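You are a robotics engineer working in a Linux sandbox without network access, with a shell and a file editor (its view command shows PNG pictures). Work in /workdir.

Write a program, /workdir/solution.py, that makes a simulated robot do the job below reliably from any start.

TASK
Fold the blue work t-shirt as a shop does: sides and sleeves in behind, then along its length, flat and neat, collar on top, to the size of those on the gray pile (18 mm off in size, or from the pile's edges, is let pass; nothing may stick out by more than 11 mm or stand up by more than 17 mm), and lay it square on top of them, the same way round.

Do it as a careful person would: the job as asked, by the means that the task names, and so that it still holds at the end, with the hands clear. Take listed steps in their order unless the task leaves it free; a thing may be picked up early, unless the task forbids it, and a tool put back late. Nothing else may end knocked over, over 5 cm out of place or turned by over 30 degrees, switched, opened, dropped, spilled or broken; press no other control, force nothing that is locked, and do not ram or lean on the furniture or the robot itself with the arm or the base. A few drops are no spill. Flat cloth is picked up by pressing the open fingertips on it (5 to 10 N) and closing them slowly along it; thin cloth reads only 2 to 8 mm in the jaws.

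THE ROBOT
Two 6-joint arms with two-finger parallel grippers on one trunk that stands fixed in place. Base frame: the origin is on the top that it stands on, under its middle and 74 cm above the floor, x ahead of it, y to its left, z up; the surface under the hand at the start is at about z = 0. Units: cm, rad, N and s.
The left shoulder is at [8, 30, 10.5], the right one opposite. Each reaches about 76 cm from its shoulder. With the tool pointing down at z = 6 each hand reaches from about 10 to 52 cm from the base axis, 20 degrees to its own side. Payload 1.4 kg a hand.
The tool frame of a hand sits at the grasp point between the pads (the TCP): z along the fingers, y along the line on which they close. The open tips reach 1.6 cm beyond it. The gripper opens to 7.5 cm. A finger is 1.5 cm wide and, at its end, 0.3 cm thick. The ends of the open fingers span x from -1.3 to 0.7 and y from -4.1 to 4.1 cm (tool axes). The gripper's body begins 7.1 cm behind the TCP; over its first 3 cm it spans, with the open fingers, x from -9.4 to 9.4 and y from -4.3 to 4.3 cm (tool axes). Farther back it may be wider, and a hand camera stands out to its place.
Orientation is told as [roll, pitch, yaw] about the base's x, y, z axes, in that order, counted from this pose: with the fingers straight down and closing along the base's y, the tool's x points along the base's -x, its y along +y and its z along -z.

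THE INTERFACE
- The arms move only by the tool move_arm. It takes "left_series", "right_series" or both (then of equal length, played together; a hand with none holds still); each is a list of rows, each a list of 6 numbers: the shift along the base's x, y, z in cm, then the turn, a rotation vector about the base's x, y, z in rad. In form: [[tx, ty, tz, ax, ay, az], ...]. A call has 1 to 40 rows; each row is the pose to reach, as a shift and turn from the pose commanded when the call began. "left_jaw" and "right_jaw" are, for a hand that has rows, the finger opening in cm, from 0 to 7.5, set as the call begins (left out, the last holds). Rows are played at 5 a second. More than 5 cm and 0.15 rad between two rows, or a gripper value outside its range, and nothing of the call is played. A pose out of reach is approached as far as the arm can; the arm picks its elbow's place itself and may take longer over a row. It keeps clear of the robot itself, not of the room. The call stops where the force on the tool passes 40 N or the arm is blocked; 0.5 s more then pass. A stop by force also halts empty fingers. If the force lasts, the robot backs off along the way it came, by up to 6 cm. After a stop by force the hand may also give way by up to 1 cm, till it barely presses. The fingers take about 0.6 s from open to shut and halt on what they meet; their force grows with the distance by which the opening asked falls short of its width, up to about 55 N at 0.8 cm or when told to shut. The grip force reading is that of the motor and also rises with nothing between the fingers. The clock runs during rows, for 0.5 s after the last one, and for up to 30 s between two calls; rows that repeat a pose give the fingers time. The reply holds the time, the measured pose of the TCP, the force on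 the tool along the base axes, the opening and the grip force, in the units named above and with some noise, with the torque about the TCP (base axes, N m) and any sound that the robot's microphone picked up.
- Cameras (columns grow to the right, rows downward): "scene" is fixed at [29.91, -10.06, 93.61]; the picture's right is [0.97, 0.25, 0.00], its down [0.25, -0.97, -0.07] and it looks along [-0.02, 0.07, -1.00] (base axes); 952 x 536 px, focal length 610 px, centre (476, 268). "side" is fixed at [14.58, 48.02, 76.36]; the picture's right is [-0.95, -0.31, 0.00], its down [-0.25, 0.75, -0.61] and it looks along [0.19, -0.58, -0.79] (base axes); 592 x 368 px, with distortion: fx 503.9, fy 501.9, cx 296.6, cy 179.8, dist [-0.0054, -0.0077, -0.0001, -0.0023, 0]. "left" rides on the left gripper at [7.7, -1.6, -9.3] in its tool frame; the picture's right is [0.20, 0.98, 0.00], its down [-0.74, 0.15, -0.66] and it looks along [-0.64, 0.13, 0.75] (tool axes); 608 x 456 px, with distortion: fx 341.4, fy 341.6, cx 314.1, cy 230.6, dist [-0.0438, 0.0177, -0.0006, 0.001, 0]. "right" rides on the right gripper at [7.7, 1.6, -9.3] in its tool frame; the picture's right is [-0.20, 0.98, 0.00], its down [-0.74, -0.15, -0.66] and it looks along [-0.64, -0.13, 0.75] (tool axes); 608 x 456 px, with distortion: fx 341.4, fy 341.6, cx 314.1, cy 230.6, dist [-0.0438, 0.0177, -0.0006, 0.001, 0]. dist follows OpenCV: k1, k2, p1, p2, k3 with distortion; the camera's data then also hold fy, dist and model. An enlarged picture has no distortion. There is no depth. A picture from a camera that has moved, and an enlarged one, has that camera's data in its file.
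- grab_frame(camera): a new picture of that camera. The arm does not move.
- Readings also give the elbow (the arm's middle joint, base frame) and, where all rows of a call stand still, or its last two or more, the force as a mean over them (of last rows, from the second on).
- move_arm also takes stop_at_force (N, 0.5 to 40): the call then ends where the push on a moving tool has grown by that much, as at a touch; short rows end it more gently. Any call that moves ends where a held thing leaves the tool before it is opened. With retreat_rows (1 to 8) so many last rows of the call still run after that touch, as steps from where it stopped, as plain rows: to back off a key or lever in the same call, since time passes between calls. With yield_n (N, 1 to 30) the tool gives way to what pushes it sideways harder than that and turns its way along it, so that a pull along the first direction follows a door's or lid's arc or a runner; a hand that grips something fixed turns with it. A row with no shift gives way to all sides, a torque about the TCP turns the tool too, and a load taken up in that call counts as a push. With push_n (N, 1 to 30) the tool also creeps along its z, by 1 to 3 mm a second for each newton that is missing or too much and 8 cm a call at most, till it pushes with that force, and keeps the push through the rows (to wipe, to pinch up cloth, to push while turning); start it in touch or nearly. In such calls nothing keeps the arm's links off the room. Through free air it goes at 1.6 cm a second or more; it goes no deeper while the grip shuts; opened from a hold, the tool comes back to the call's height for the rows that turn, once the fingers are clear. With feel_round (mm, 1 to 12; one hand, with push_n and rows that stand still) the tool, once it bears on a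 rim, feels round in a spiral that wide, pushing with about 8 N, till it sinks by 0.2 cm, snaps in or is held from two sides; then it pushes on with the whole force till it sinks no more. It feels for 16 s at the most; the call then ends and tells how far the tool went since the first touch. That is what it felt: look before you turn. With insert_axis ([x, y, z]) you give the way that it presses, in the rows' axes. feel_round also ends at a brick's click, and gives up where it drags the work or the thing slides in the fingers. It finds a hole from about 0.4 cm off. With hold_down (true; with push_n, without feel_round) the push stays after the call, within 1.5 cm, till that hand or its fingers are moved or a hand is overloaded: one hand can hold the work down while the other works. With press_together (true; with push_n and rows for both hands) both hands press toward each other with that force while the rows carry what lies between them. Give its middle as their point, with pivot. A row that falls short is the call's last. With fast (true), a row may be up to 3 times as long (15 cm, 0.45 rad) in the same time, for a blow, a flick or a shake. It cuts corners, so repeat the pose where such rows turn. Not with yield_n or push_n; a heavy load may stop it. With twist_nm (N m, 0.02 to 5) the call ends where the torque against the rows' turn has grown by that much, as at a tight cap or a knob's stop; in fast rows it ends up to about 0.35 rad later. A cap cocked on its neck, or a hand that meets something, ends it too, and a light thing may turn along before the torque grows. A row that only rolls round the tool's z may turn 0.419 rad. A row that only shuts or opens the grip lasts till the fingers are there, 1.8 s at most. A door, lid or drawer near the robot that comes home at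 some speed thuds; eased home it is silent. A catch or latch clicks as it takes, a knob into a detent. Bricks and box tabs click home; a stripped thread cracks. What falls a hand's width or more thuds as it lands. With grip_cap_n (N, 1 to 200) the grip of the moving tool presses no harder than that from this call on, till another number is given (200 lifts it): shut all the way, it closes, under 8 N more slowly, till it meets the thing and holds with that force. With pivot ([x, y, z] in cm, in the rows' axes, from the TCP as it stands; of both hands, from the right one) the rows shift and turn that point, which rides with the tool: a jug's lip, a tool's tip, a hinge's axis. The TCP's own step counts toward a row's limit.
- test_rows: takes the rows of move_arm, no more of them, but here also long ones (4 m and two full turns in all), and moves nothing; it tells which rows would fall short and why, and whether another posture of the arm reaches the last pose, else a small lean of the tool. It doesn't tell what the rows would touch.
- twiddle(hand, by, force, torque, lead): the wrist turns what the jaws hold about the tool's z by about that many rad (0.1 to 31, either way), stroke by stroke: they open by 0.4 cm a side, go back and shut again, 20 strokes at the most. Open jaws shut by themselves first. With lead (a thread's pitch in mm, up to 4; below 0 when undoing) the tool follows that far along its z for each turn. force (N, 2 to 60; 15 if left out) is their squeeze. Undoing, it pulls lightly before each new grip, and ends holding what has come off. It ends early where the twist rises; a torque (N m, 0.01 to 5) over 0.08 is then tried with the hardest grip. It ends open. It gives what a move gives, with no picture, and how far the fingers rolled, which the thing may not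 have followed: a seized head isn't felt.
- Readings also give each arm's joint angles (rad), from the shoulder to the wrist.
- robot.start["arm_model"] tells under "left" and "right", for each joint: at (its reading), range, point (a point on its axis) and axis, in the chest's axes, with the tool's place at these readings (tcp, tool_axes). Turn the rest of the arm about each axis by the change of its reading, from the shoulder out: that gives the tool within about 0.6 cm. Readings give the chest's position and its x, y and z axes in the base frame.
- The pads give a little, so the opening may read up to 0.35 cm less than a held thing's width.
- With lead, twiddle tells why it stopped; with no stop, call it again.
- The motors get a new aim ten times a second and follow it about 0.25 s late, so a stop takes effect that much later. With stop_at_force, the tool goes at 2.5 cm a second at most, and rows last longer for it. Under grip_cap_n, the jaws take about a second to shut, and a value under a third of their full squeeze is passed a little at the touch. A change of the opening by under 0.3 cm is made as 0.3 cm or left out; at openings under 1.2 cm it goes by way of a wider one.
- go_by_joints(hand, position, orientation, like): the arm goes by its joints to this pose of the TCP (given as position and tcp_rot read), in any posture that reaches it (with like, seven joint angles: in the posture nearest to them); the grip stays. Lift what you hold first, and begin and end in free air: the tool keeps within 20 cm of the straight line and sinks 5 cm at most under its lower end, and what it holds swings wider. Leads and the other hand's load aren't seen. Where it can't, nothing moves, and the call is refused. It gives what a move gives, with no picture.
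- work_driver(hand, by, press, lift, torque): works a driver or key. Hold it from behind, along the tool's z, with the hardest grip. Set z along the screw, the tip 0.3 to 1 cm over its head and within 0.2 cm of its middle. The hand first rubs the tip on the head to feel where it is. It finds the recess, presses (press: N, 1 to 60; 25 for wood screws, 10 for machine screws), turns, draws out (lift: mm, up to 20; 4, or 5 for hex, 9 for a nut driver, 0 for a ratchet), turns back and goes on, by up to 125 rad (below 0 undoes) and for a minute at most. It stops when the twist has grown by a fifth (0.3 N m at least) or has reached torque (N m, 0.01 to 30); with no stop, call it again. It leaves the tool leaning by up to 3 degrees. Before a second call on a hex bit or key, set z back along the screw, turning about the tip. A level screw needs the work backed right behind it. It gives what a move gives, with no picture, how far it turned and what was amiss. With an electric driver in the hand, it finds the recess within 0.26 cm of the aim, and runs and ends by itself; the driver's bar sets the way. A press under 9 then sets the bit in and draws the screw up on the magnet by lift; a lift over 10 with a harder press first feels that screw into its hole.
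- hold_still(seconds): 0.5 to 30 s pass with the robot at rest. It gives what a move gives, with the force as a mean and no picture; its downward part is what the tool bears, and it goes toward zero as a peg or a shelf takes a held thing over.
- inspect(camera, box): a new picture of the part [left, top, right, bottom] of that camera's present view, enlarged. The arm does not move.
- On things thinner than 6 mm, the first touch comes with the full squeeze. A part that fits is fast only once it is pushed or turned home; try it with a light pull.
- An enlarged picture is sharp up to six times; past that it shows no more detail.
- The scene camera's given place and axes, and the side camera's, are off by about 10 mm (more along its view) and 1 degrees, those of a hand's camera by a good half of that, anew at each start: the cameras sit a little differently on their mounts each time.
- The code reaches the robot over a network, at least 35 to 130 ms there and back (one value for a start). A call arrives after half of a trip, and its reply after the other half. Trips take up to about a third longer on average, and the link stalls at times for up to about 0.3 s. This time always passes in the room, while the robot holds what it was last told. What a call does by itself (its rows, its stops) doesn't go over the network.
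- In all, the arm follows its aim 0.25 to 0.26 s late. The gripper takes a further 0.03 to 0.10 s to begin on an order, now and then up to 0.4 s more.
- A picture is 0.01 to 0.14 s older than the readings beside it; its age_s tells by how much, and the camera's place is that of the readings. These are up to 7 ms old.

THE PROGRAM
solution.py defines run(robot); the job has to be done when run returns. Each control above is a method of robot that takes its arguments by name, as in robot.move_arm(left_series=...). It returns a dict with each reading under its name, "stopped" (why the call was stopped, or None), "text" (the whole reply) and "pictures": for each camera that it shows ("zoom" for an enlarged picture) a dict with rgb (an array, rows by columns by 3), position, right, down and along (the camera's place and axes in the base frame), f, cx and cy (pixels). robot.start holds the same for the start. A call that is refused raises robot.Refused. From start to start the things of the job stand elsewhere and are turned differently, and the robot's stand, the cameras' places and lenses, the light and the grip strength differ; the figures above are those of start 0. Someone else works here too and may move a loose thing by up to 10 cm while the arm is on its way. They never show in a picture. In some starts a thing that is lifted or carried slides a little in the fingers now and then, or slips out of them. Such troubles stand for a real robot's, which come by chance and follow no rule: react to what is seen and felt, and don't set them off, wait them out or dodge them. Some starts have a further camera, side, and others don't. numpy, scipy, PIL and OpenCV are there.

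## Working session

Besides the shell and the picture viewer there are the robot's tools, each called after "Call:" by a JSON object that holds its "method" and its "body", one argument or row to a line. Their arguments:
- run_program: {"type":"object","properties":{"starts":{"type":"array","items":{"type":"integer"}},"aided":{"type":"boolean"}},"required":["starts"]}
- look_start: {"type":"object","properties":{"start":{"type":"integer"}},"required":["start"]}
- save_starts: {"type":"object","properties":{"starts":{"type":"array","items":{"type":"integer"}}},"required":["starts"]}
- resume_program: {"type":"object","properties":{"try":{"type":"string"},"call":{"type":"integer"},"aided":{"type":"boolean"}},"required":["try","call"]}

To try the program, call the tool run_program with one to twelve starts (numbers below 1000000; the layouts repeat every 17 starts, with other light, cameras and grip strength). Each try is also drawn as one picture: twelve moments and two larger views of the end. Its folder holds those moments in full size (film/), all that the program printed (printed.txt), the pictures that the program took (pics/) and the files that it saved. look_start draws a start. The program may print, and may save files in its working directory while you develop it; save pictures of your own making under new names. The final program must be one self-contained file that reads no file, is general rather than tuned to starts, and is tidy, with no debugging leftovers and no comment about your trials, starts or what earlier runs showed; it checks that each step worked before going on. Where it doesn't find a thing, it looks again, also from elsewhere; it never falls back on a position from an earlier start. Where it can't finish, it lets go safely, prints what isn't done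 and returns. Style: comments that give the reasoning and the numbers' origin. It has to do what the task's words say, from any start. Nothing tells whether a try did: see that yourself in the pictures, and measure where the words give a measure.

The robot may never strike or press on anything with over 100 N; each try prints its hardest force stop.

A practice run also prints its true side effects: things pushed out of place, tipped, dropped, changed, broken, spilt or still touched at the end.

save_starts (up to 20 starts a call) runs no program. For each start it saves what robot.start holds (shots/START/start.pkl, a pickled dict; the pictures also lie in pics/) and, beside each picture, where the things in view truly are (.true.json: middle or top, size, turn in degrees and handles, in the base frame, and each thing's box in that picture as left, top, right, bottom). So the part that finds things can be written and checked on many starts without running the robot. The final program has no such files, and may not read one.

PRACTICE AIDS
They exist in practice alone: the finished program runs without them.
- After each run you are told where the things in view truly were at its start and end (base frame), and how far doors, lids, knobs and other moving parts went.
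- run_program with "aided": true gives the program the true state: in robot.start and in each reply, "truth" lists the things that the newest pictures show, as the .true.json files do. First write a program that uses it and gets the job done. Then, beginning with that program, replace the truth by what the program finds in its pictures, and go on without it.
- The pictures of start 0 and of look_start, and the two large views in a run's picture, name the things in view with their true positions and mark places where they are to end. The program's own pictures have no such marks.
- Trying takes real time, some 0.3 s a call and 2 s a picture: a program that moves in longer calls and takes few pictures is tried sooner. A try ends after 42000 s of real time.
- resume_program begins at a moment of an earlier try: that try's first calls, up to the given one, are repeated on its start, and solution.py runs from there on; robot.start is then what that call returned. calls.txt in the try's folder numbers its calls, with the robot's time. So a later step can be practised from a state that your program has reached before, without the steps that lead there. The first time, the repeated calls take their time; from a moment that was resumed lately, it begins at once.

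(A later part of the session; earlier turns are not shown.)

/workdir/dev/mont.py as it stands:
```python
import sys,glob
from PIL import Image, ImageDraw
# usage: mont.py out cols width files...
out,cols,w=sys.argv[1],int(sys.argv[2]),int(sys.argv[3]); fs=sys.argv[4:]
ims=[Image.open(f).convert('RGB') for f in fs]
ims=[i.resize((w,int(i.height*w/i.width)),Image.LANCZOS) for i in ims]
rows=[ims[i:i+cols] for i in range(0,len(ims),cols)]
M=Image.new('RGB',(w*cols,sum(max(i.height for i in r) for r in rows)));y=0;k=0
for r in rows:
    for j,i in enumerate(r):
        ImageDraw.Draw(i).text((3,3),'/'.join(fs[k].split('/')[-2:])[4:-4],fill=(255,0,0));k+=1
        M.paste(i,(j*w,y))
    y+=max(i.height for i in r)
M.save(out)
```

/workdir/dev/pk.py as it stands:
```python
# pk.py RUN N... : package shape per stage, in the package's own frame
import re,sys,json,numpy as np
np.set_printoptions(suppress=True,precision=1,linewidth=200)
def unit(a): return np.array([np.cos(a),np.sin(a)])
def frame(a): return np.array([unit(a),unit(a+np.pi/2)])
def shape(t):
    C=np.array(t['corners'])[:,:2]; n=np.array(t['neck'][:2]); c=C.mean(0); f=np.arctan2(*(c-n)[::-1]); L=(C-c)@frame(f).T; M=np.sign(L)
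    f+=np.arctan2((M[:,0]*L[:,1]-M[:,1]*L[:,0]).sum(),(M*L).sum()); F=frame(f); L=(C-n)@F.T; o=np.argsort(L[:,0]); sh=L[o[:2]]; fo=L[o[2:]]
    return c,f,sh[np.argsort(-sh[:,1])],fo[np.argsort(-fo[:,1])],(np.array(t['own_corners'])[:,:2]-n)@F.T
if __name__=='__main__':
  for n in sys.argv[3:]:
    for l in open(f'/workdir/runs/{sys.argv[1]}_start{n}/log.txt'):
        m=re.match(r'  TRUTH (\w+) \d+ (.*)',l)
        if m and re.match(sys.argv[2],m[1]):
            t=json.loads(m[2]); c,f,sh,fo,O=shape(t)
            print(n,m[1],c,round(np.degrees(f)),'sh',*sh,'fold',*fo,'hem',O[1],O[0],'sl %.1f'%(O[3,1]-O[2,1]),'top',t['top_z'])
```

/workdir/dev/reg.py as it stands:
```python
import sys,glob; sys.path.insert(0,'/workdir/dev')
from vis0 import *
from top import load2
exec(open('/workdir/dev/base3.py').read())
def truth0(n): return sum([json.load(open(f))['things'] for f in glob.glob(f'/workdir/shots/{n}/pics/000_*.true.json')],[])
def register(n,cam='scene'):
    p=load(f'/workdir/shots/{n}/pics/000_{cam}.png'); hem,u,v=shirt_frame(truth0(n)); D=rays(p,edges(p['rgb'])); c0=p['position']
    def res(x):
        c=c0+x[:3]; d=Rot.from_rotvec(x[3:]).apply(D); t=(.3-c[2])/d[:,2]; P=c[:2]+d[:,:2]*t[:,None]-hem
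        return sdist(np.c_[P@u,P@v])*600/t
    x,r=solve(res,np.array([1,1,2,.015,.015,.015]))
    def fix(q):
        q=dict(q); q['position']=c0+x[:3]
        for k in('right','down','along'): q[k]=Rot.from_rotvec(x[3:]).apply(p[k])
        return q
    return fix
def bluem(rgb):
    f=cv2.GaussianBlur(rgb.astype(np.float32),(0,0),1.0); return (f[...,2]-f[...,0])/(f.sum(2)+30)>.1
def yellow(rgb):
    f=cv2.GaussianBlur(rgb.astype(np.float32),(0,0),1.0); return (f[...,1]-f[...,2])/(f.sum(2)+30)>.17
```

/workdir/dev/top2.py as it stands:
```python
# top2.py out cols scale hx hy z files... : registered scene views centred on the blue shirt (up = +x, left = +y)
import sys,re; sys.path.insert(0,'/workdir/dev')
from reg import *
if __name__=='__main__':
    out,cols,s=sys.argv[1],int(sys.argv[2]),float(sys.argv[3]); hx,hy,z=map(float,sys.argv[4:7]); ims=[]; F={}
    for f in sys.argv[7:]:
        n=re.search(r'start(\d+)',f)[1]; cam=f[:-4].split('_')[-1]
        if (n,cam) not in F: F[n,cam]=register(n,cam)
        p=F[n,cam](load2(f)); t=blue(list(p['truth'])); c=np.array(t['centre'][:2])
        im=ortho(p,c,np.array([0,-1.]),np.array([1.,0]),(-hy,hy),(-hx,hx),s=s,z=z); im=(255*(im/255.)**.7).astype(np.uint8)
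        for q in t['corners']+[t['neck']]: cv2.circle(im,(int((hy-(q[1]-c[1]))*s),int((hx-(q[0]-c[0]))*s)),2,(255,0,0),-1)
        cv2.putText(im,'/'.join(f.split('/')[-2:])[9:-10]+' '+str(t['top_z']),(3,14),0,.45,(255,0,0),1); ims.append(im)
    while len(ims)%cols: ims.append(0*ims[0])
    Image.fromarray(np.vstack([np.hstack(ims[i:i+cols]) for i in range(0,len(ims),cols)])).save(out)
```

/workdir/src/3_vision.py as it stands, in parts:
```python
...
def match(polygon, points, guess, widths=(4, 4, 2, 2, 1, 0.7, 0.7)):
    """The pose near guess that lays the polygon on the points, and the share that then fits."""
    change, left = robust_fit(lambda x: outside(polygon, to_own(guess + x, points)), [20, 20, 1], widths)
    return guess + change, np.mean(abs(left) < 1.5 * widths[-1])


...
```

```bash
cd /workdir; S="0 1 2 3 4 5 7 8 9 10 12 14"; timeout 300 python3 dev/top2.py /tmp/m.png 3 9 15 28 0.6 $(for s in $S; do ls runs/011_start$s/c01_scene.jpg; done); python3 dev/pk.py 011 'c01' $S
```

```text
0 c01 [30.5 -6.2] 98 sh [ 1.3 10.9] [ 1.1 -9.1] fold [47. 11.] [47.5 -9.5] hem [47.2  3.7] [48.  -3.3] sl 8.5 top 2.1
1 c01 [30.  -6.5] 99 sh [ 0.9 10. ] [ 0.8 -9.9] fold [47.  10.5] [ 47.1 -10.5] hem [47.3  5. ] [47.4 -3.5] sl 9.4 top 2.4
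2 c01 [31.1 -5.2] 96 sh [ 1.4 10.5] [ 0.9 -8.8] fold [46.7 11. ] [47.5 -9.5] hem [46.8  4.3] [47.8 -2.8] sl 4.4 top 2.5
3 c01 [ 29.5 -13.2] 99 sh [1.1 9. ] [ 0.4 -9.3] fold [47.1 11.2] [ 46.9 -10.6] hem [47.2  6.5] [47.5 -4. ] sl 5.7 top 2.7
4 c01 [30.3 -5.6] 97 sh [1.7 9.8] [  1.  -10.2] fold [46.3  9.8] [ 47.1 -10.2] hem [46.9  3.8] [47.4 -3.5] sl 6.9 top 2.7
5 c01 [30.2 -6.2] 98 sh [1.  9.8] [ 0.7 -9.8] fold [46.6 10.5] [ 46.9 -10.5] hem [47.1  4.4] [47.3 -3.4] sl 9.9 top 2.3
7 c01 [30.5 -5.8] 96 sh [ 1.1 10.1] [ 1.3 -9.7] fold [46.7 10.3] [ 47.5 -10.9] hem [46.6  5.2] [48.  -5.6] sl 11.1 top 2.7
8 c01 [30.1 -4.8] 98 sh [ 0.2 10.1] [ 1.3 -8.9] fold [45.8 10. ] [ 46.4 -10.6] hem [46.2  2.9] [47.6 -5.1] sl 9.0 top 2.9
9 c01 [29.8 -5.3] 99 sh [ 0.4 11.2] [ 1.  -8.8] fold [46.  10.9] [46.8 -9.9] hem [46.1  4.1] [47.4 -4.3] sl 9.8 top 2.5
10 c01 [30.9 -5.3] 98 sh [ 0.3 10.9] [ 0.9 -8.2] fold [46.1 10.8] [46.6 -9.4] hem [44.9  5.5] [47.3 -3.9] sl 6.3 top 2.7
12 c01 [30.7 -4.7] 97 sh [1.  9.5] [  0.8 -10.1] fold [46.7  9.9] [ 47.2 -10.8] hem [47.   2.8] [47.5 -4.3] sl 7.8 top 2.7
14 c01 [30.1 -5.8] 98 sh [ 0.8 10.3] [ 0.  -8.2] fold [46.4 10.9] [47.3 -9. ] hem [46.7  5. ] [47.8 -2.3] sl 4.9 top 2.7
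```

View /tmp/m.png

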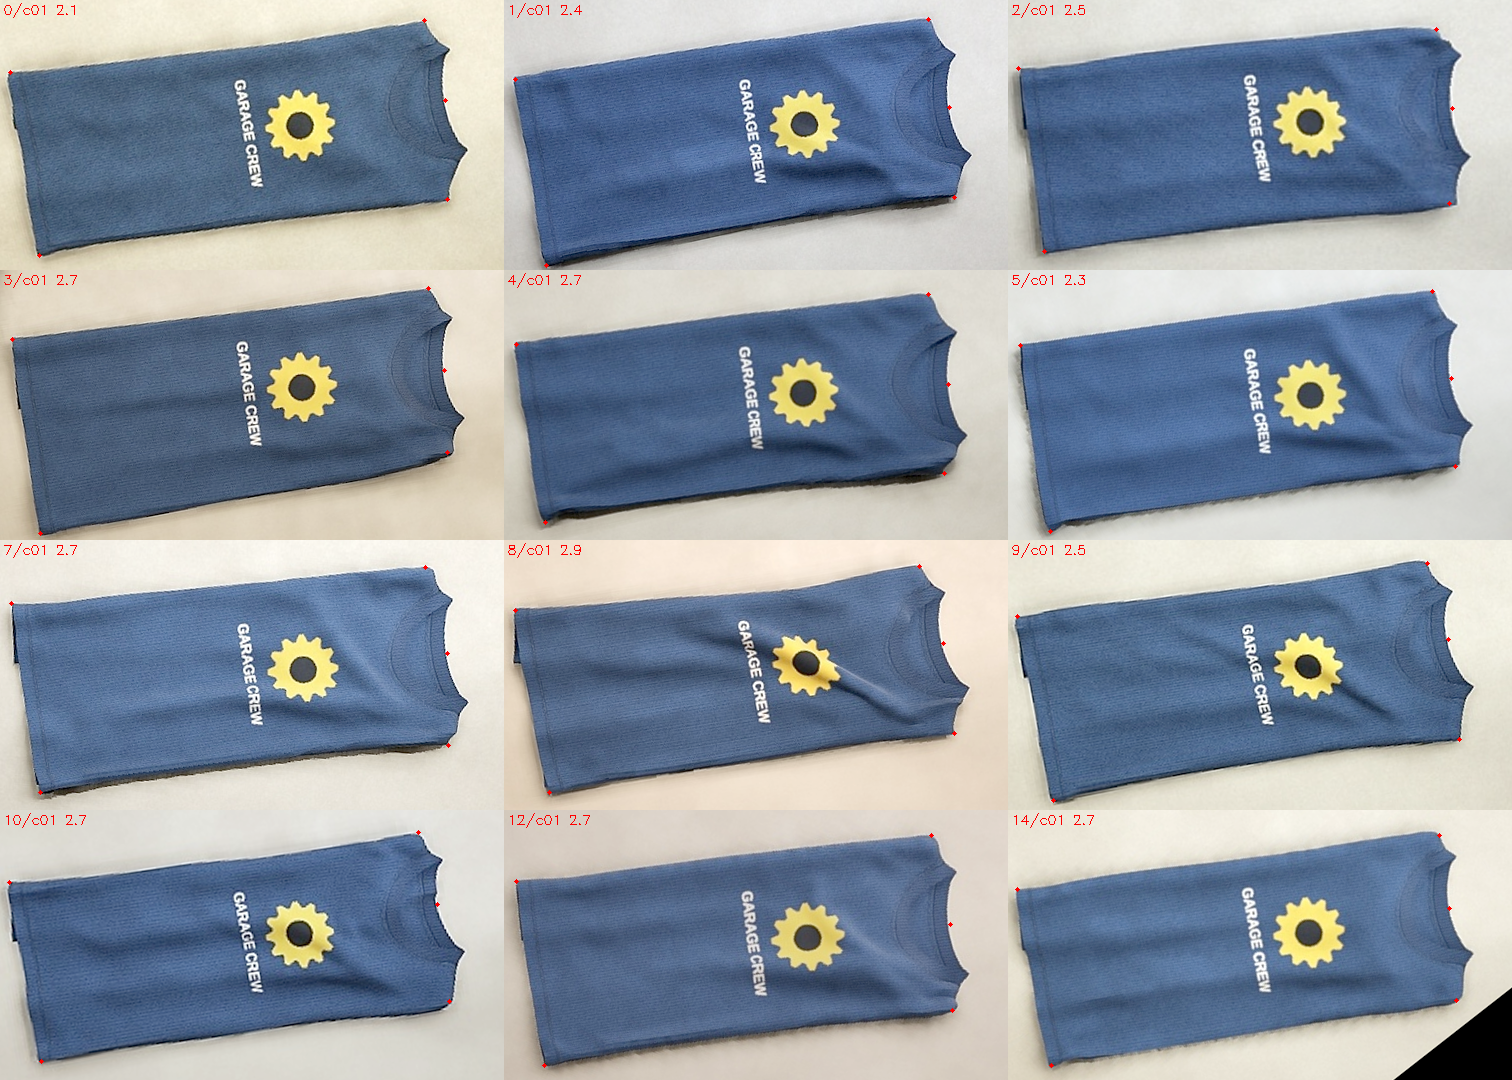

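```bash
cd /workdir; S="0 1 3 8 9 10 14"; timeout 300 python3 dev/top2.py /tmp/m.png 5 9 17 17 1 $(for s in $S; do ls runs/011_start$s/d01_scene.jpg; done) runs/011_start{2,4,12}/z01_scene.jpg; python3 dev/pk.py 011 'd01' $S;  python3 dev/pk.py 011 'z01' 2 4 12; timeout 300 python3 dev/top2.py /tmp/m2.png 7 6.5 18 18 5 $(for t in e02 e05 e08; do for s in $S; do ls runs/011_start$s/${t}_scene.jpg; done; done); python3 dev/pk.py 011 'e0[258]' $S
```

```text
0 d01 [29.1  4. ] 96 sh [ 1.2 11.1] [  1.5 -10.1] fold [22.4  9.9] [23.  -9.8] hem [14.   2.8] [16.7 -2.8] sl 6.9 top 4.5
1 d01 [29.6  4.8] 100 sh [ 0.8 10.9] [  2. -11.] fold [23.2  9.9] [ 22.1 -10. ] hem [12.4  5.8] [11.6 -2.1] sl 7.9 top 3.9
3 d01 [27.5 -3.5] 93 sh [ 2.1 11.9] [  1.7 -11.2] fold [23.   9.5] [ 25.5 -10.8] hem [12.3  1.5] [ 11.2 -10.5] sl 3.5 top 4.3
8 d01 [29.5  3.3] 103 sh [ 1.1 11.9] [  2.2 -11.3] fold [21.7  9.1] [21.4 -9.3] hem [12.   2.3] [13.2 -5.2] sl 6.6 top 5.3
9 d01 [30.1  4. ] 103 sh [ 1.2 11.7] [  3.2 -13. ] fold [23.3  9.2] [ 21.5 -10.7] hem [8.8 3.4] [10.1 -4.8] sl 4.5 top 5.0
10 d01 [30.8  3.9] 104 sh [ 1.3 11.4] [  1.8 -10.9] fold [22.2  9.6] [21.7 -9. ] hem [11.4  4. ] [12.9 -4.4] sl 5.2 top 3.8
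14 d01 [29.6  3.9] 101 sh [ 0.7 10.9] [  1.  -10.4] fold [21.2  9.5] [21.5 -9.7] hem [9.3 2.8] [ 9.4 -3.9] sl 6.6 top 3.8
2 z01 [30.9  5.9] 97 sh [ 0.9 11.4] [  1.6 -10.9] fold [23.7 10.2] [22.2 -9. ] hem [5.5 5.5] [10.6  1. ] sl 5.1 top 4.4
4 z01 [27.7  4.7] 88 sh [ 0.6 12.1] [ 1.9 -9.8] fold [22.9  9.4] [23.8 -9.3] hem [4.5 7.1] [ 7.5 -1.1] sl 4.4 top 3.8
12 z01 [29.1  4.2] 94 sh [ 0.4 12.8] [  2.3 -10. ] fold [23.  10.4] [22.2 -8.6] hem [4.3 7.3] [7.  0.3] sl 4.5 top 4.2
0 e02 [44.  35.9] -4 sh [ 1.6 10.9] [  1.5 -10.9] fold [22.8  9.5] [ 23.7 -10.3] hem [ 2.1 -1.5] [ 4.3 -9.6] sl 5.5 top 7.3
0 e05 [43.5 37.5] -3 sh [ 1.7 10.5] [  2. -11.] fold [23.   8.9] [ 23.9 -10.7] hem [ 2.3 -1.3] [  4.5 -10.6] sl 4.5 top 7.5
0 e08 [43.5 37.5] -3 sh [ 1.6 10.5] [  2.  -10.9] fold [22.9  9. ] [ 23.8 -10.6] hem [ 2.3 -1.3] [  4.5 -10.6] sl 4.5 top 7.4
1 e02 [47.2 38.2] 25 sh [ 1.4 10.9] [  1.6 -10.4] fold [24.   9.7] [23.3 -8.6] hem [1.6 4.8] [ 1.  -4.4] sl 7.5 top 7.0
1 e05 [45.8 42.1] 22 sh [ 1.2 10.8] [  1.5 -10.4] fold [23.7  9.6] [23.2 -8.9] hem [1.4 4.5] [ 0.9 -4.7] sl 7.1 top 6.9
1 e08 [45.8 42.1] 22 sh [ 1.2 10.8] [  1.4 -10.3] fold [23.7  9.7] [23.2 -8.8] hem [1.4 4.5] [ 0.9 -4.6] sl 7.1 top 6.9
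3 e02 [45.1 21.7] -17 sh [ 2.9 10.9] [  1.3 -11.9] fold [23.4  8.6] [ 25.5 -10.1] hem [ 2.4 -1.6] [  7.3 -14.2] sl 2.0 top 7.0
3 e05 [45.6 25.4] -21 sh [ 2.7 10.8] [  1.3 -11.6] fold [23.4  8.8] [ 25.5 -10.2] hem [ 2.3 -1.5] [  7.1 -14. ] sl 1.7 top 6.9
3 e08 [45.6 25.4] -21 sh [ 2.7 10.8] [  1.3 -11.6] fold [23.4  8.8] [ 25.5 -10.2] hem [ 2.3 -1.5] [  7.1 -14. ] sl 1.7 top 6.9
8 e02 [45.  40.3] 25 sh [ 0.4 11.8] [ 0.  -9.4] fold [21.6 10.7] [21.8 -8. ] hem [-0.1  0.4] [ 0.  -9.4] sl 5.9 top 8.7
8 e05 [45.1 40.4] 24 sh [ 0.1 11.2] [ -0.1 -10. ] fold [21.8 10.2] [21.6 -8.5] hem [-0.2 -0.1] [ -0.1 -10. ] sl 4.8 top 8.5
8 e08 [45. 41.] 25 sh [ 0.  11.1] [ -0.2 -10.2] fold [21.7 10. ] [21.4 -8.5] hem [-0.3 -0.2] [ -0.2 -10.2] sl 4.6 top 8.4
9 e02 [40.  38.1] -1 sh [ 1.  11.2] [  3.  -12.7] fold [23.6  9.3] [ 21.7 -10.8] hem [2.8 2.4] [ 1.3 -9.1] sl 3.8 top 8.9
9 e05 [39.9 39.2] -4 sh [ 1.1 11.2] [  3.3 -13.7] fold [23.5  8.4] [ 22.  -11.7] hem [2.8 1.5] [  1.7 -10.7] sl 2.8 top 8.6
9 e08 [39.6 40.2] -6 sh [ 1.1 11.2] [  3.3 -13.7] fold [23.5  8.3] [ 22.1 -11.8] hem [2.8 1.5] [  1.8 -10.9] sl 2.6 top 8.6
10 e02 [35.5 38.4] -18 sh [ 0.6 10.9] [-1.  -9.6] fold [21.5  9.9] [22.7 -8.1] hem [ 0.7 -0.2] [-1.  -9.6] sl 3.6 top 7.2
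10 e05 [36.1 38.4] -18 sh [ 0.8 10.7] [ -0.2 -11.8] fold [21.8  8.7] [22.3 -9.3] hem [ 0.7 -0.1] [ -1.5 -10. ] sl 2.8 top 7.4
10 e08 [36.1 38.4] -18 sh [ 0.7 10.2] [ -0.4 -12.3] fold [21.6  8.2] [22.  -9.7] hem [ 0.5 -0.6] [ -1.7 -10.6] sl 2.5 top 7.5
14 e02 [47.8 39.9] -7 sh [ 1.7 10.8] [  1.1 -11.2] fold [21.6  8.6] [22.8 -9.8] hem [-0.6  0. ] [-0.1 -9.3] sl 6.0 top 7.4
14 e05 [47.3 40.5] -8 sh [ 1.  10.4] [  0.6 -10.7] fold [21.2  8.8] [ 22.6 -10.2] hem [-0.6 -0.6] [  0.2 -10.2] sl 5.0 top 7.6
14 e08 [47.2 40.5] -8 sh [1.2 9.9] [  0.9 -11.3] fold [21.5  8.4] [ 22.7 -10.7] hem [-0.3 -1.2] [  0.5 -10.7] sl 4.4 top 7.8
```

View /tmp/m.png

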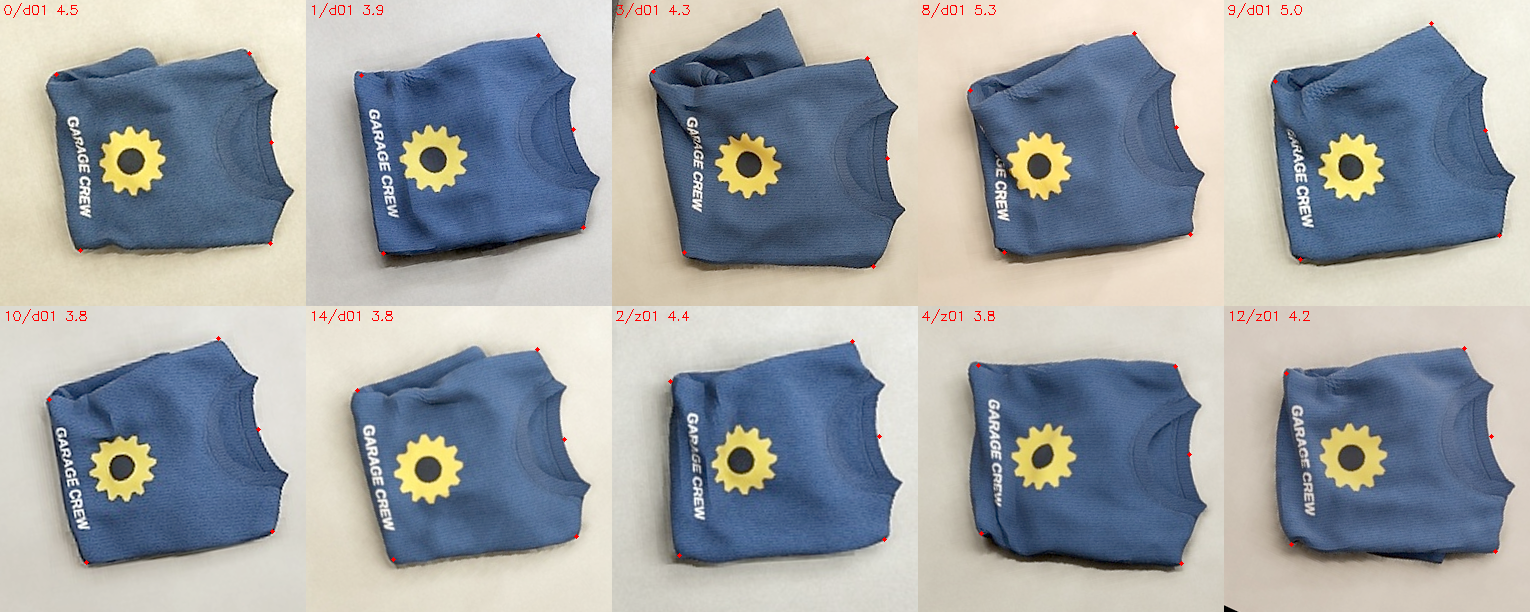

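View /tmp/m2.png

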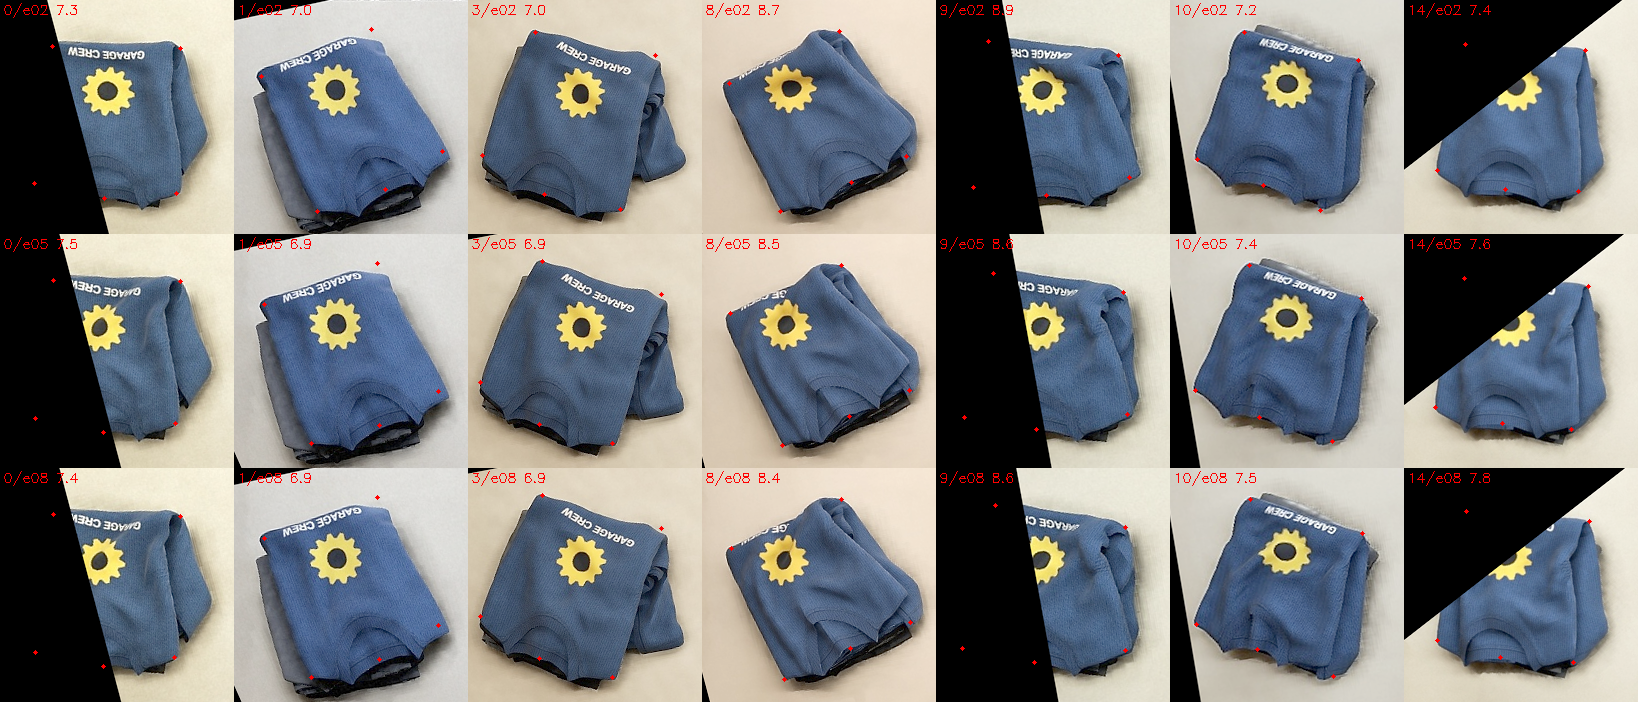

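```bash
cd /workdir; ls dev; ls runs | sed 's/_start.*//' | uniq -c; for r in 001 002 003 004 005 006 007 008 009 010; do f=$(ls runs/${r}_*/solution.py | head -1); echo "== $r: $(grep -oE '^def \w+' $f | cut -c5- | tail -14 | tr '\n' ' ')"; grep -E '^(DEFAULT|VAR)' $f | cut -c1-900; done
```

```text
base0.py
base1.py
base2.py
base3.py
base4.py
c6.py
c7.py
debug.py
e1.py
e2.py
e3.py
e4.py
e5.py
e6.py
e7.py
fake.py
fake2.py
kin.py
mk.py
mk2.py
mont.py
off.py
p1.py
p2.py
pinchlog.py
pk.py
pnp.py
pnp2.py
reg.py
stops.py
top.py
top2.py
tr.py
tr2.py
vis0.py
      1 002
      6 003
     12 004
     12 005
      8 006
     12 007
     12 008
      1 009
      4 010
     12 011
== 001: 
== 002: rz ry rx orient bearing ik shirt_frame P run 
== 003: rz ry rx orient bearing ik shirt_frame P best pile_frame run 
== 004: unit heading wrap tool margin plan line blue shirt_frame pile_frame carry park side_fold run 
VAR={29.9: {}, 6.1: {'arc': True}, 34.0: {'high': True, 'inset': 3.5, 'open3': 5}, 3.7: {'open2': 6.5, 'turn': False}, 21.8: {'mode': 'one'}, 14.0: {'mode': 'one', 'open2': 7, 'high': True}, 24.4: {'arc': True, 'open2': 6.5, 'open': 3.0}, 10.0: {'open': 3.0, 'inset': 0, 'open3': 7.5}, 10.5: {'arc': True, 'turn': False, 'open2': 5.5, 'inset': 2, 'open3': 7.5}, 14.2: {'open': 5.0, 'open2': 5.5}, 6.5: {'mode': 'one', 'arc': True, 'open2': 6}, 27.8: {'high': True, 'arc': True, 'open2': 5.5, 'turn': False}}
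== 005: plan2 quality line legal blue shirt_frame pile_frame pinch grip_leans prepare carry side_fold bezier run 
VAR={29.9: {'iron': True}, 6.1: {'drag': ((3, 3), (7, 2)), 'high': True}, 34.0: {'w': 7.2, 'off': (10, 60), 'first': 1, 'drag': ((4, 3), (3, 4))}, 3.7: {'w': 9.2, 'off': (10, 80), 'tilt': 0}, 21.8: {'first': 1, 'arc': 8, 'open2': 6.0, 'hemv': 4.0, 'iron': True}, 14.0: {'mode': 'M', 'arc': 15}, 24.4: {'high': True, 'half': (9.8, 10.3)}, 29.3: {'w': 9.2, 'open2': 3.5, 'open': 2.0}, 31.0: {'w': 7.2, 'off': (15, 65), 'iron': True, 'first': 1, 'drag': ((4, 3), (3, 4)), 'high': True}, 10.5: {'mode': 'M', 'arc': 10, 'w': 7.2}, 14.2: {'off': (10, 30), 'reach': 63, 'open': 2.0}, 6.5: {'mode': 'M', 'arc': 12, 'w': 9.2, 'high': True}}
== 006: wrap tool arm margin gap plan plan2 quality line legal blue shirt_frame pile_frame run 
VAR={}
== 007: lens rays edges solve hand_error pinch grip_leans prepare carry side_fold bezier quick drag_path run 
VAR={29.9: {'k': 7, 'h0': 13, 'H': 11, 'zd': 14}, 6.1: {'end': 'R', 'grip': 'M', 'k': 13, 'h0': 16, 'H': 16, 'close': 'still'}, 34.0: {'h0': 13, 'H': 13, 'speed': 55, 'half': (9.0, 10.6), 'zd': 16}, 3.7: {'end': 'R', 'grip': 'M', 'k': 10, 'h0': 15, 'H': 20, 'speed': 60, 'zd': 16}, 21.8: {'k': 7, 'h0': 14, 'H': 20, 'speed': 60, 'close': 'cap'}, 14.0: {'end': 'R', 'grip': 'M', 'k': 13, 'h0': 16, 'H': 15, 'speed': 55, 'zd': 9, 'half': (9.0, 10.6)}, 24.4: {'end': 'R', 'k': 7, 'h0': 18, 'H': 18, 'speed': 24, 'zd': 14, 'close': 'cap'}, 29.3: {'k': 7, 'h0': 15, 'H': 17, 'speed': 24, 'off': (10, 30), 'close': 'still'}, 31.0: {'end': 'R', 'grip': 'M', 'k': 2, 'h0': 12, 'pend': True, 'speed': 60}, 10.5: {'end': 'R', 'grip': 'M', 'k': 15, 'h0': 16, 'H': 8, 'half': (9.0, 10.6)}, 14.2: {'end': 'R', 'k': 4, 'h0': 12, 'pend': True, 'speed': 45,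 'zd': 16, 'half': (10.2, 10.6)}, 6.5: {'end': 'R', 'k': 7,
== 008: hand_error pinch grip_leans prepare carry side_fold bezier view_pose box quick frame package pile_gap run 
VAR={29.9: {'pats': (5, -5), 'grip': 5.5, 'LQ': 14.5, 'zd': 9, 'f': 73, 'mid': (31, -9)}, 6.1: {'h0': 16, 'H': 15, 'grip': 'F'}, 34.0: {'h0': 19, 'H': 17, 'zd': 7.5, 'pats': (5, -5)}, 22.8: {'f': 73, 'mid': (32, -9), 'h0': 19, 'H': 18, 'sig': 3, 'grip': 10.5, 'LQ': 13.5, 'zd': 11}, 15.1: {'f': 73, 'mid': (32, -9), 'h0': 19, 'H': 16, 'sig': 4, 'grip': 5.5, 'LQ': 14.5, 'pats': (5, -5)}, 14.0: {'h0': 17, 'H': 15, 'sig': 7, 'inset': 2.8, 'over': 1.0}, 24.4: {'h0': 17, 'H': 17, 'speed': 68, 'grip': 2.5, 'stretch': 0.6, 'pats': (5, -5)}, 31.0: {'f': 73, 'mid': (31, -9), 'h0': 18, 'H': 18, 'speed': 40, 'grip': 8, 'LQ': 14, 'zd': 9.5, 'over': 1.0}, 10.0: {'h0': 18, 'H': 14, 'speed': 60, 'sig': 7, 'open2': 5.0, 'mid': (28.3, -4), 'pats': (5, -5)}, 34.4: {'f': 73, 'mid': (31, -9), 'h0': 16, 'H': 17, 'speed': 60, 'grip': 'F', 'zd': 8, 'open2': 7.0, 'over': 1.0}, -4.6: {'f': 73, 'mid': (31, -9), 'w'
== 009: line legal blue shirt_frame pile_frame sdist lens rays edges solve hand_error test st run 
== 010: line legal blue shirt_frame pile_frame sdist lens rays edges solve hand_error test st run ls: cannot access 'runs/001_*/solution.py': No such file or directory
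```

```bash
cd /workdir; ls runs/011_*/c03_side.jpg; python3 dev/mont.py /tmp/m.png 3 592 $(for s in 0 1 2 4 8 9 10 12 14; do ls runs/011_start$s/c0[345]_side.jpg 2>/dev/null; done | head -12); for s in 0 1 2 4 8 9 10 12 14; do grep -E "TRUTH c0[1345]" runs/011_start$s/log.txt | python3 -c "
import sys,json,re,numpy as np
for l in sys.stdin:
    m=re.match(r'  TRUTH (\w+) \d+ (.*)',l); t=json.loads(m[2]); print($s,m[1],'hem',t['own_corners'][:2],'sl',t['own_corners'][2:],'neck',t['neck'])"; done
```

```text
runs/011_start0/c03_side.jpg
runs/011_start10/c03_side.jpg
runs/011_start12/c03_side.jpg
runs/011_start14/c03_side.jpg
runs/011_start2/c03_side.jpg
runs/011_start3/c03_side.jpg
runs/011_start4/c03_side.jpg
runs/011_start8/c03_side.jpg
runs/011_start9/c03_side.jpg
0 c01 hem [[31.5, 17.9, 0.2], [24.6, 16.2, 0.1]] sl [[37.2, -22.5, 0.5], [28.2, -19.6, 0.6]] neck [34.6, -30.1, 0.2]
0 c03 hem [[33.5, -4.9, 0.2], [26.9, -7.2, 0.1]] sl [[35.7, -21.1, 0.6], [27.3, -16.5, 0.8]] neck [32.1, -29.4, 0.2]
0 c04 hem [[31.6, 7.6, 0.2], [26.2, 4.1, 0.2]] sl [[34.0, -2.9, 0.5], [26.9, -2.2, 0.7]] neck [30.9, -11.0, 0.2]
0 c05 hem [[31.6, 9.1, 0.1], [26.3, 5.8, 0.1]] sl [[33.6, 0.1, 0.6], [26.7, -0.2, 1.1]] neck [30.6, -7.8, 0.2]
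1 c01 hem [[29.9, 17.2, 0.2], [21.5, 15.8, 0.1]] sl [[37.2, -22.2, 0.6], [27.4, -20.3, 0.5]] neck [33.7, -30.2, 0.2]
1 c03 hem [[29.9, 17.2, 0.2], [21.5, 15.8, 0.1]] sl [[37.2, -22.2, 0.6], [27.4, -20.3, 0.5]] neck [33.7, -30.2, 0.2]
1 c04 hem [[33.5, -6.1, 0.2], [25.3, -6.8, 0.2]] sl [[37.1, -20.7, 1.5], [29.1, -16.1, 0.5]] neck [32.4, -29.1, 0.2]
1 c05 hem [[30.7, 2.4, 0.2], [22.7, 2.3, 0.1]] sl [[33.4, -2.1, 1.8], [25.5, -2.4, 0.9]] neck [29.9, -10.3, 0.2]
2 c01 hem [[32.2, 18.7, 0.2], [25.2, 17.0, 0.2]] sl [[35.7, -22.7, 0.7], [30.9, -19.6, 0.1]] neck [34.5, -29.1, 0.2]
2 c03 hem [[31.8, -4.6, 0.2], [26.1, -7.4, 0.2]] sl [[35.1, -20.8, 0.5], [30.4, -17.0, 0.1]] neck [33.4, -27.8, 0.2]
2 c04 hem [[30.7, 3.7, 0.1], [27.4, -2.0, 0.1]] sl [[35.2, -0.2, 1.0], [30.2, -0.4, 0.7]] neck [33.7, -7.7, 0.2]
2 c05 hem [[30.5, 4.4, 0.2], [26.8, -1.3, 0.3]] sl [[34.4, 1.3, 1.6], [29.3, 0.9, 0.9]] neck [32.9, -5.9, 0.2]
4 c01 hem [[30.7, 18.0, 0.2], [23.5, 16.6, 0.1]] sl [[35.4, -23.2, 0.6], [28.0, -19.9, 0.1]] neck [33.0, -29.5, 0.2]
4 c03 hem [[30.0, -9.0, 0.2], [23.1, -11.6, 0.2]] sl [[33.3, -20.6, 0.6], [27.2, -16.8, 1.2]] neck [30.9, -28.1, 0.2]
4 c04 hem [[28.7, -1.0, 0.1], [20.7, -3.8, 0.5]] sl [[30.1, -3.6, 0.9], [25.6, -1.5, 0.6]] neck [28.1, -10.3, 0.2]
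4 c05 hem [[29.3, -0.1, 0.1], [20.9, -2.8, 0.5]] sl [[30.1, -1.5, 1.6], [25.7, -0.2, 0.6]] neck [28.0, -7.6, 0.2]
8 c01 hem [[31.8, 19.8, 0.2], [24.1, 17.3, 0.1]] sl [[36.7, -21.2, 0.8], [27.3, -19.1, 0.1]] neck [33.7, -28.0, 0.2]
8 c03 hem [[34.2, -6.4, 0.2], [27.3, -9.5, 0.2]] sl [[36.2, -21.0, 1.3], [28.7, -17.7, 0.6]] neck [31.4, -28.9, 0.2]
8 c04 hem [[34.0, 3.8, 0.2], [26.9, 1.4, 0.1]] sl [[33.8, -4.5, 0.8], [27.4, -5.7, 0.2]] neck [31.9, -11.0, 0.2]
8 c05 hem [[34.3, 6.0, 0.1], [27.2, 3.2, 0.1]] sl [[34.1, -1.9, 1.4], [27.6, -3.4, 0.5]] neck [32.2, -7.9, 0.2]
9 c01 hem [[31.3, 19.0, 0.2], [23.2, 16.4, 0.1]] sl [[36.2, -22.3, 1.1], [25.9, -19.8, 0.1]] neck [34.3, -28.5, 0.2]
9 c03 hem [[35.5, -8.8, 0.2], [27.3, -11.2, 0.2]] sl [[36.6, -21.0, 0.7], [32.0, -15.2, 0.2]] neck [32.7, -29.4, 0.2]
9 c04 hem [[34.5, 0.7, 0.2], [26.7, -2.4, 0.1]] sl [[34.3, -4.5, 1.4], [29.7, -4.5, 0.1]] neck [32.1, -11.2, 0.2]
9 c05 hem [[34.7, 2.7, 0.1], [27.0, -0.4, 0.1]] sl [[34.5, -2.0, 1.9], [29.8, -2.4, 0.2]] neck [32.3, -8.2, 0.2]
10 c01 hem [[32.3, 19.0, 0.2], [23.3, 15.2, 0.2]] sl [[36.4, -22.5, 1.3], [29.7, -20.4, 0.1]] neck [35.3, -28.4, 0.2]
10 c03 hem [[34.9, -5.1, 0.2], [26.4, -8.4, 0.2]] sl [[34.8, -20.9, 0.8], [29.5, -16.1, 0.7]] neck [33.3, -28.5, 0.2]
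10 c04 hem [[35.3, 5.2, 0.2], [27.4, 1.6, 0.2]] sl [[35.6, -2.5, 0.8], [30.3, -3.3, 0.6]] neck [34.6, -9.6, 0.2]
10 c05 hem [[35.1, 6.2, 0.1], [27.2, 2.8, 0.2]] sl [[35.2, -0.9, 1.4], [29.9, -1.7, 1.0]] neck [33.9, -7.3, 0.2]
12 c01 hem [[31.6, 19.2, 0.2], [24.6, 17.8, 0.1]] sl [[37.1, -21.3, 0.7], [28.9, -18.5, 0.1]] neck [33.3, -28.5, 0.2]
12 c03 hem [[32.5, -10.0, 0.2], [25.5, -10.7, 0.2]] sl [[37.0, -21.4, 1.1], [31.0, -17.2, 2.7]] neck [32.7, -28.4, 0.2]
12 c04 hem [[30.3, -2.3, 0.1], [23.5, -5.1, 0.4]] sl [[32.2, -4.8, 0.5], [28.0, -0.7, 0.6]] neck [30.7, -10.2, 0.2]
12 c05 hem [[30.4, -0.7, 0.2], [23.5, -3.9, 0.4]] sl [[32.3, -2.4, 1.2], [27.6, 0.8, 0.7]] neck [31.1, -7.6, 0.2]
14 c01 hem [[29.9, 18.6, 0.2], [22.8, 16.5, 0.2]] sl [[35.3, -22.4, 1.2], [29.9, -19.4, 0.1]] neck [34.5, -29.0, 0.2]
14 c03 hem [[34.1, -6.6, 0.2], [27.4, -8.2, 0.2]] sl [[35.3, -20.6, 0.9], [28.3, -17.9, 2.4]] neck [33.0, -28.8, 0.2]
14 c04 hem [[33.6, 0.7, 0.1], [26.8, -0.5, 0.1]] sl [[33.7, -3.4, 1.5], [26.7, -1.9, 1.8]] neck [31.3, -10.3, 0.2]
14 c05 hem [[33.8, 3.1, 0.1], [27.3, 1.6, 0.1]] sl [[34.0, -0.6, 2.1], [27.1, 0.7, 1.8]] neck [31.7, -6.9, 0.2]
```

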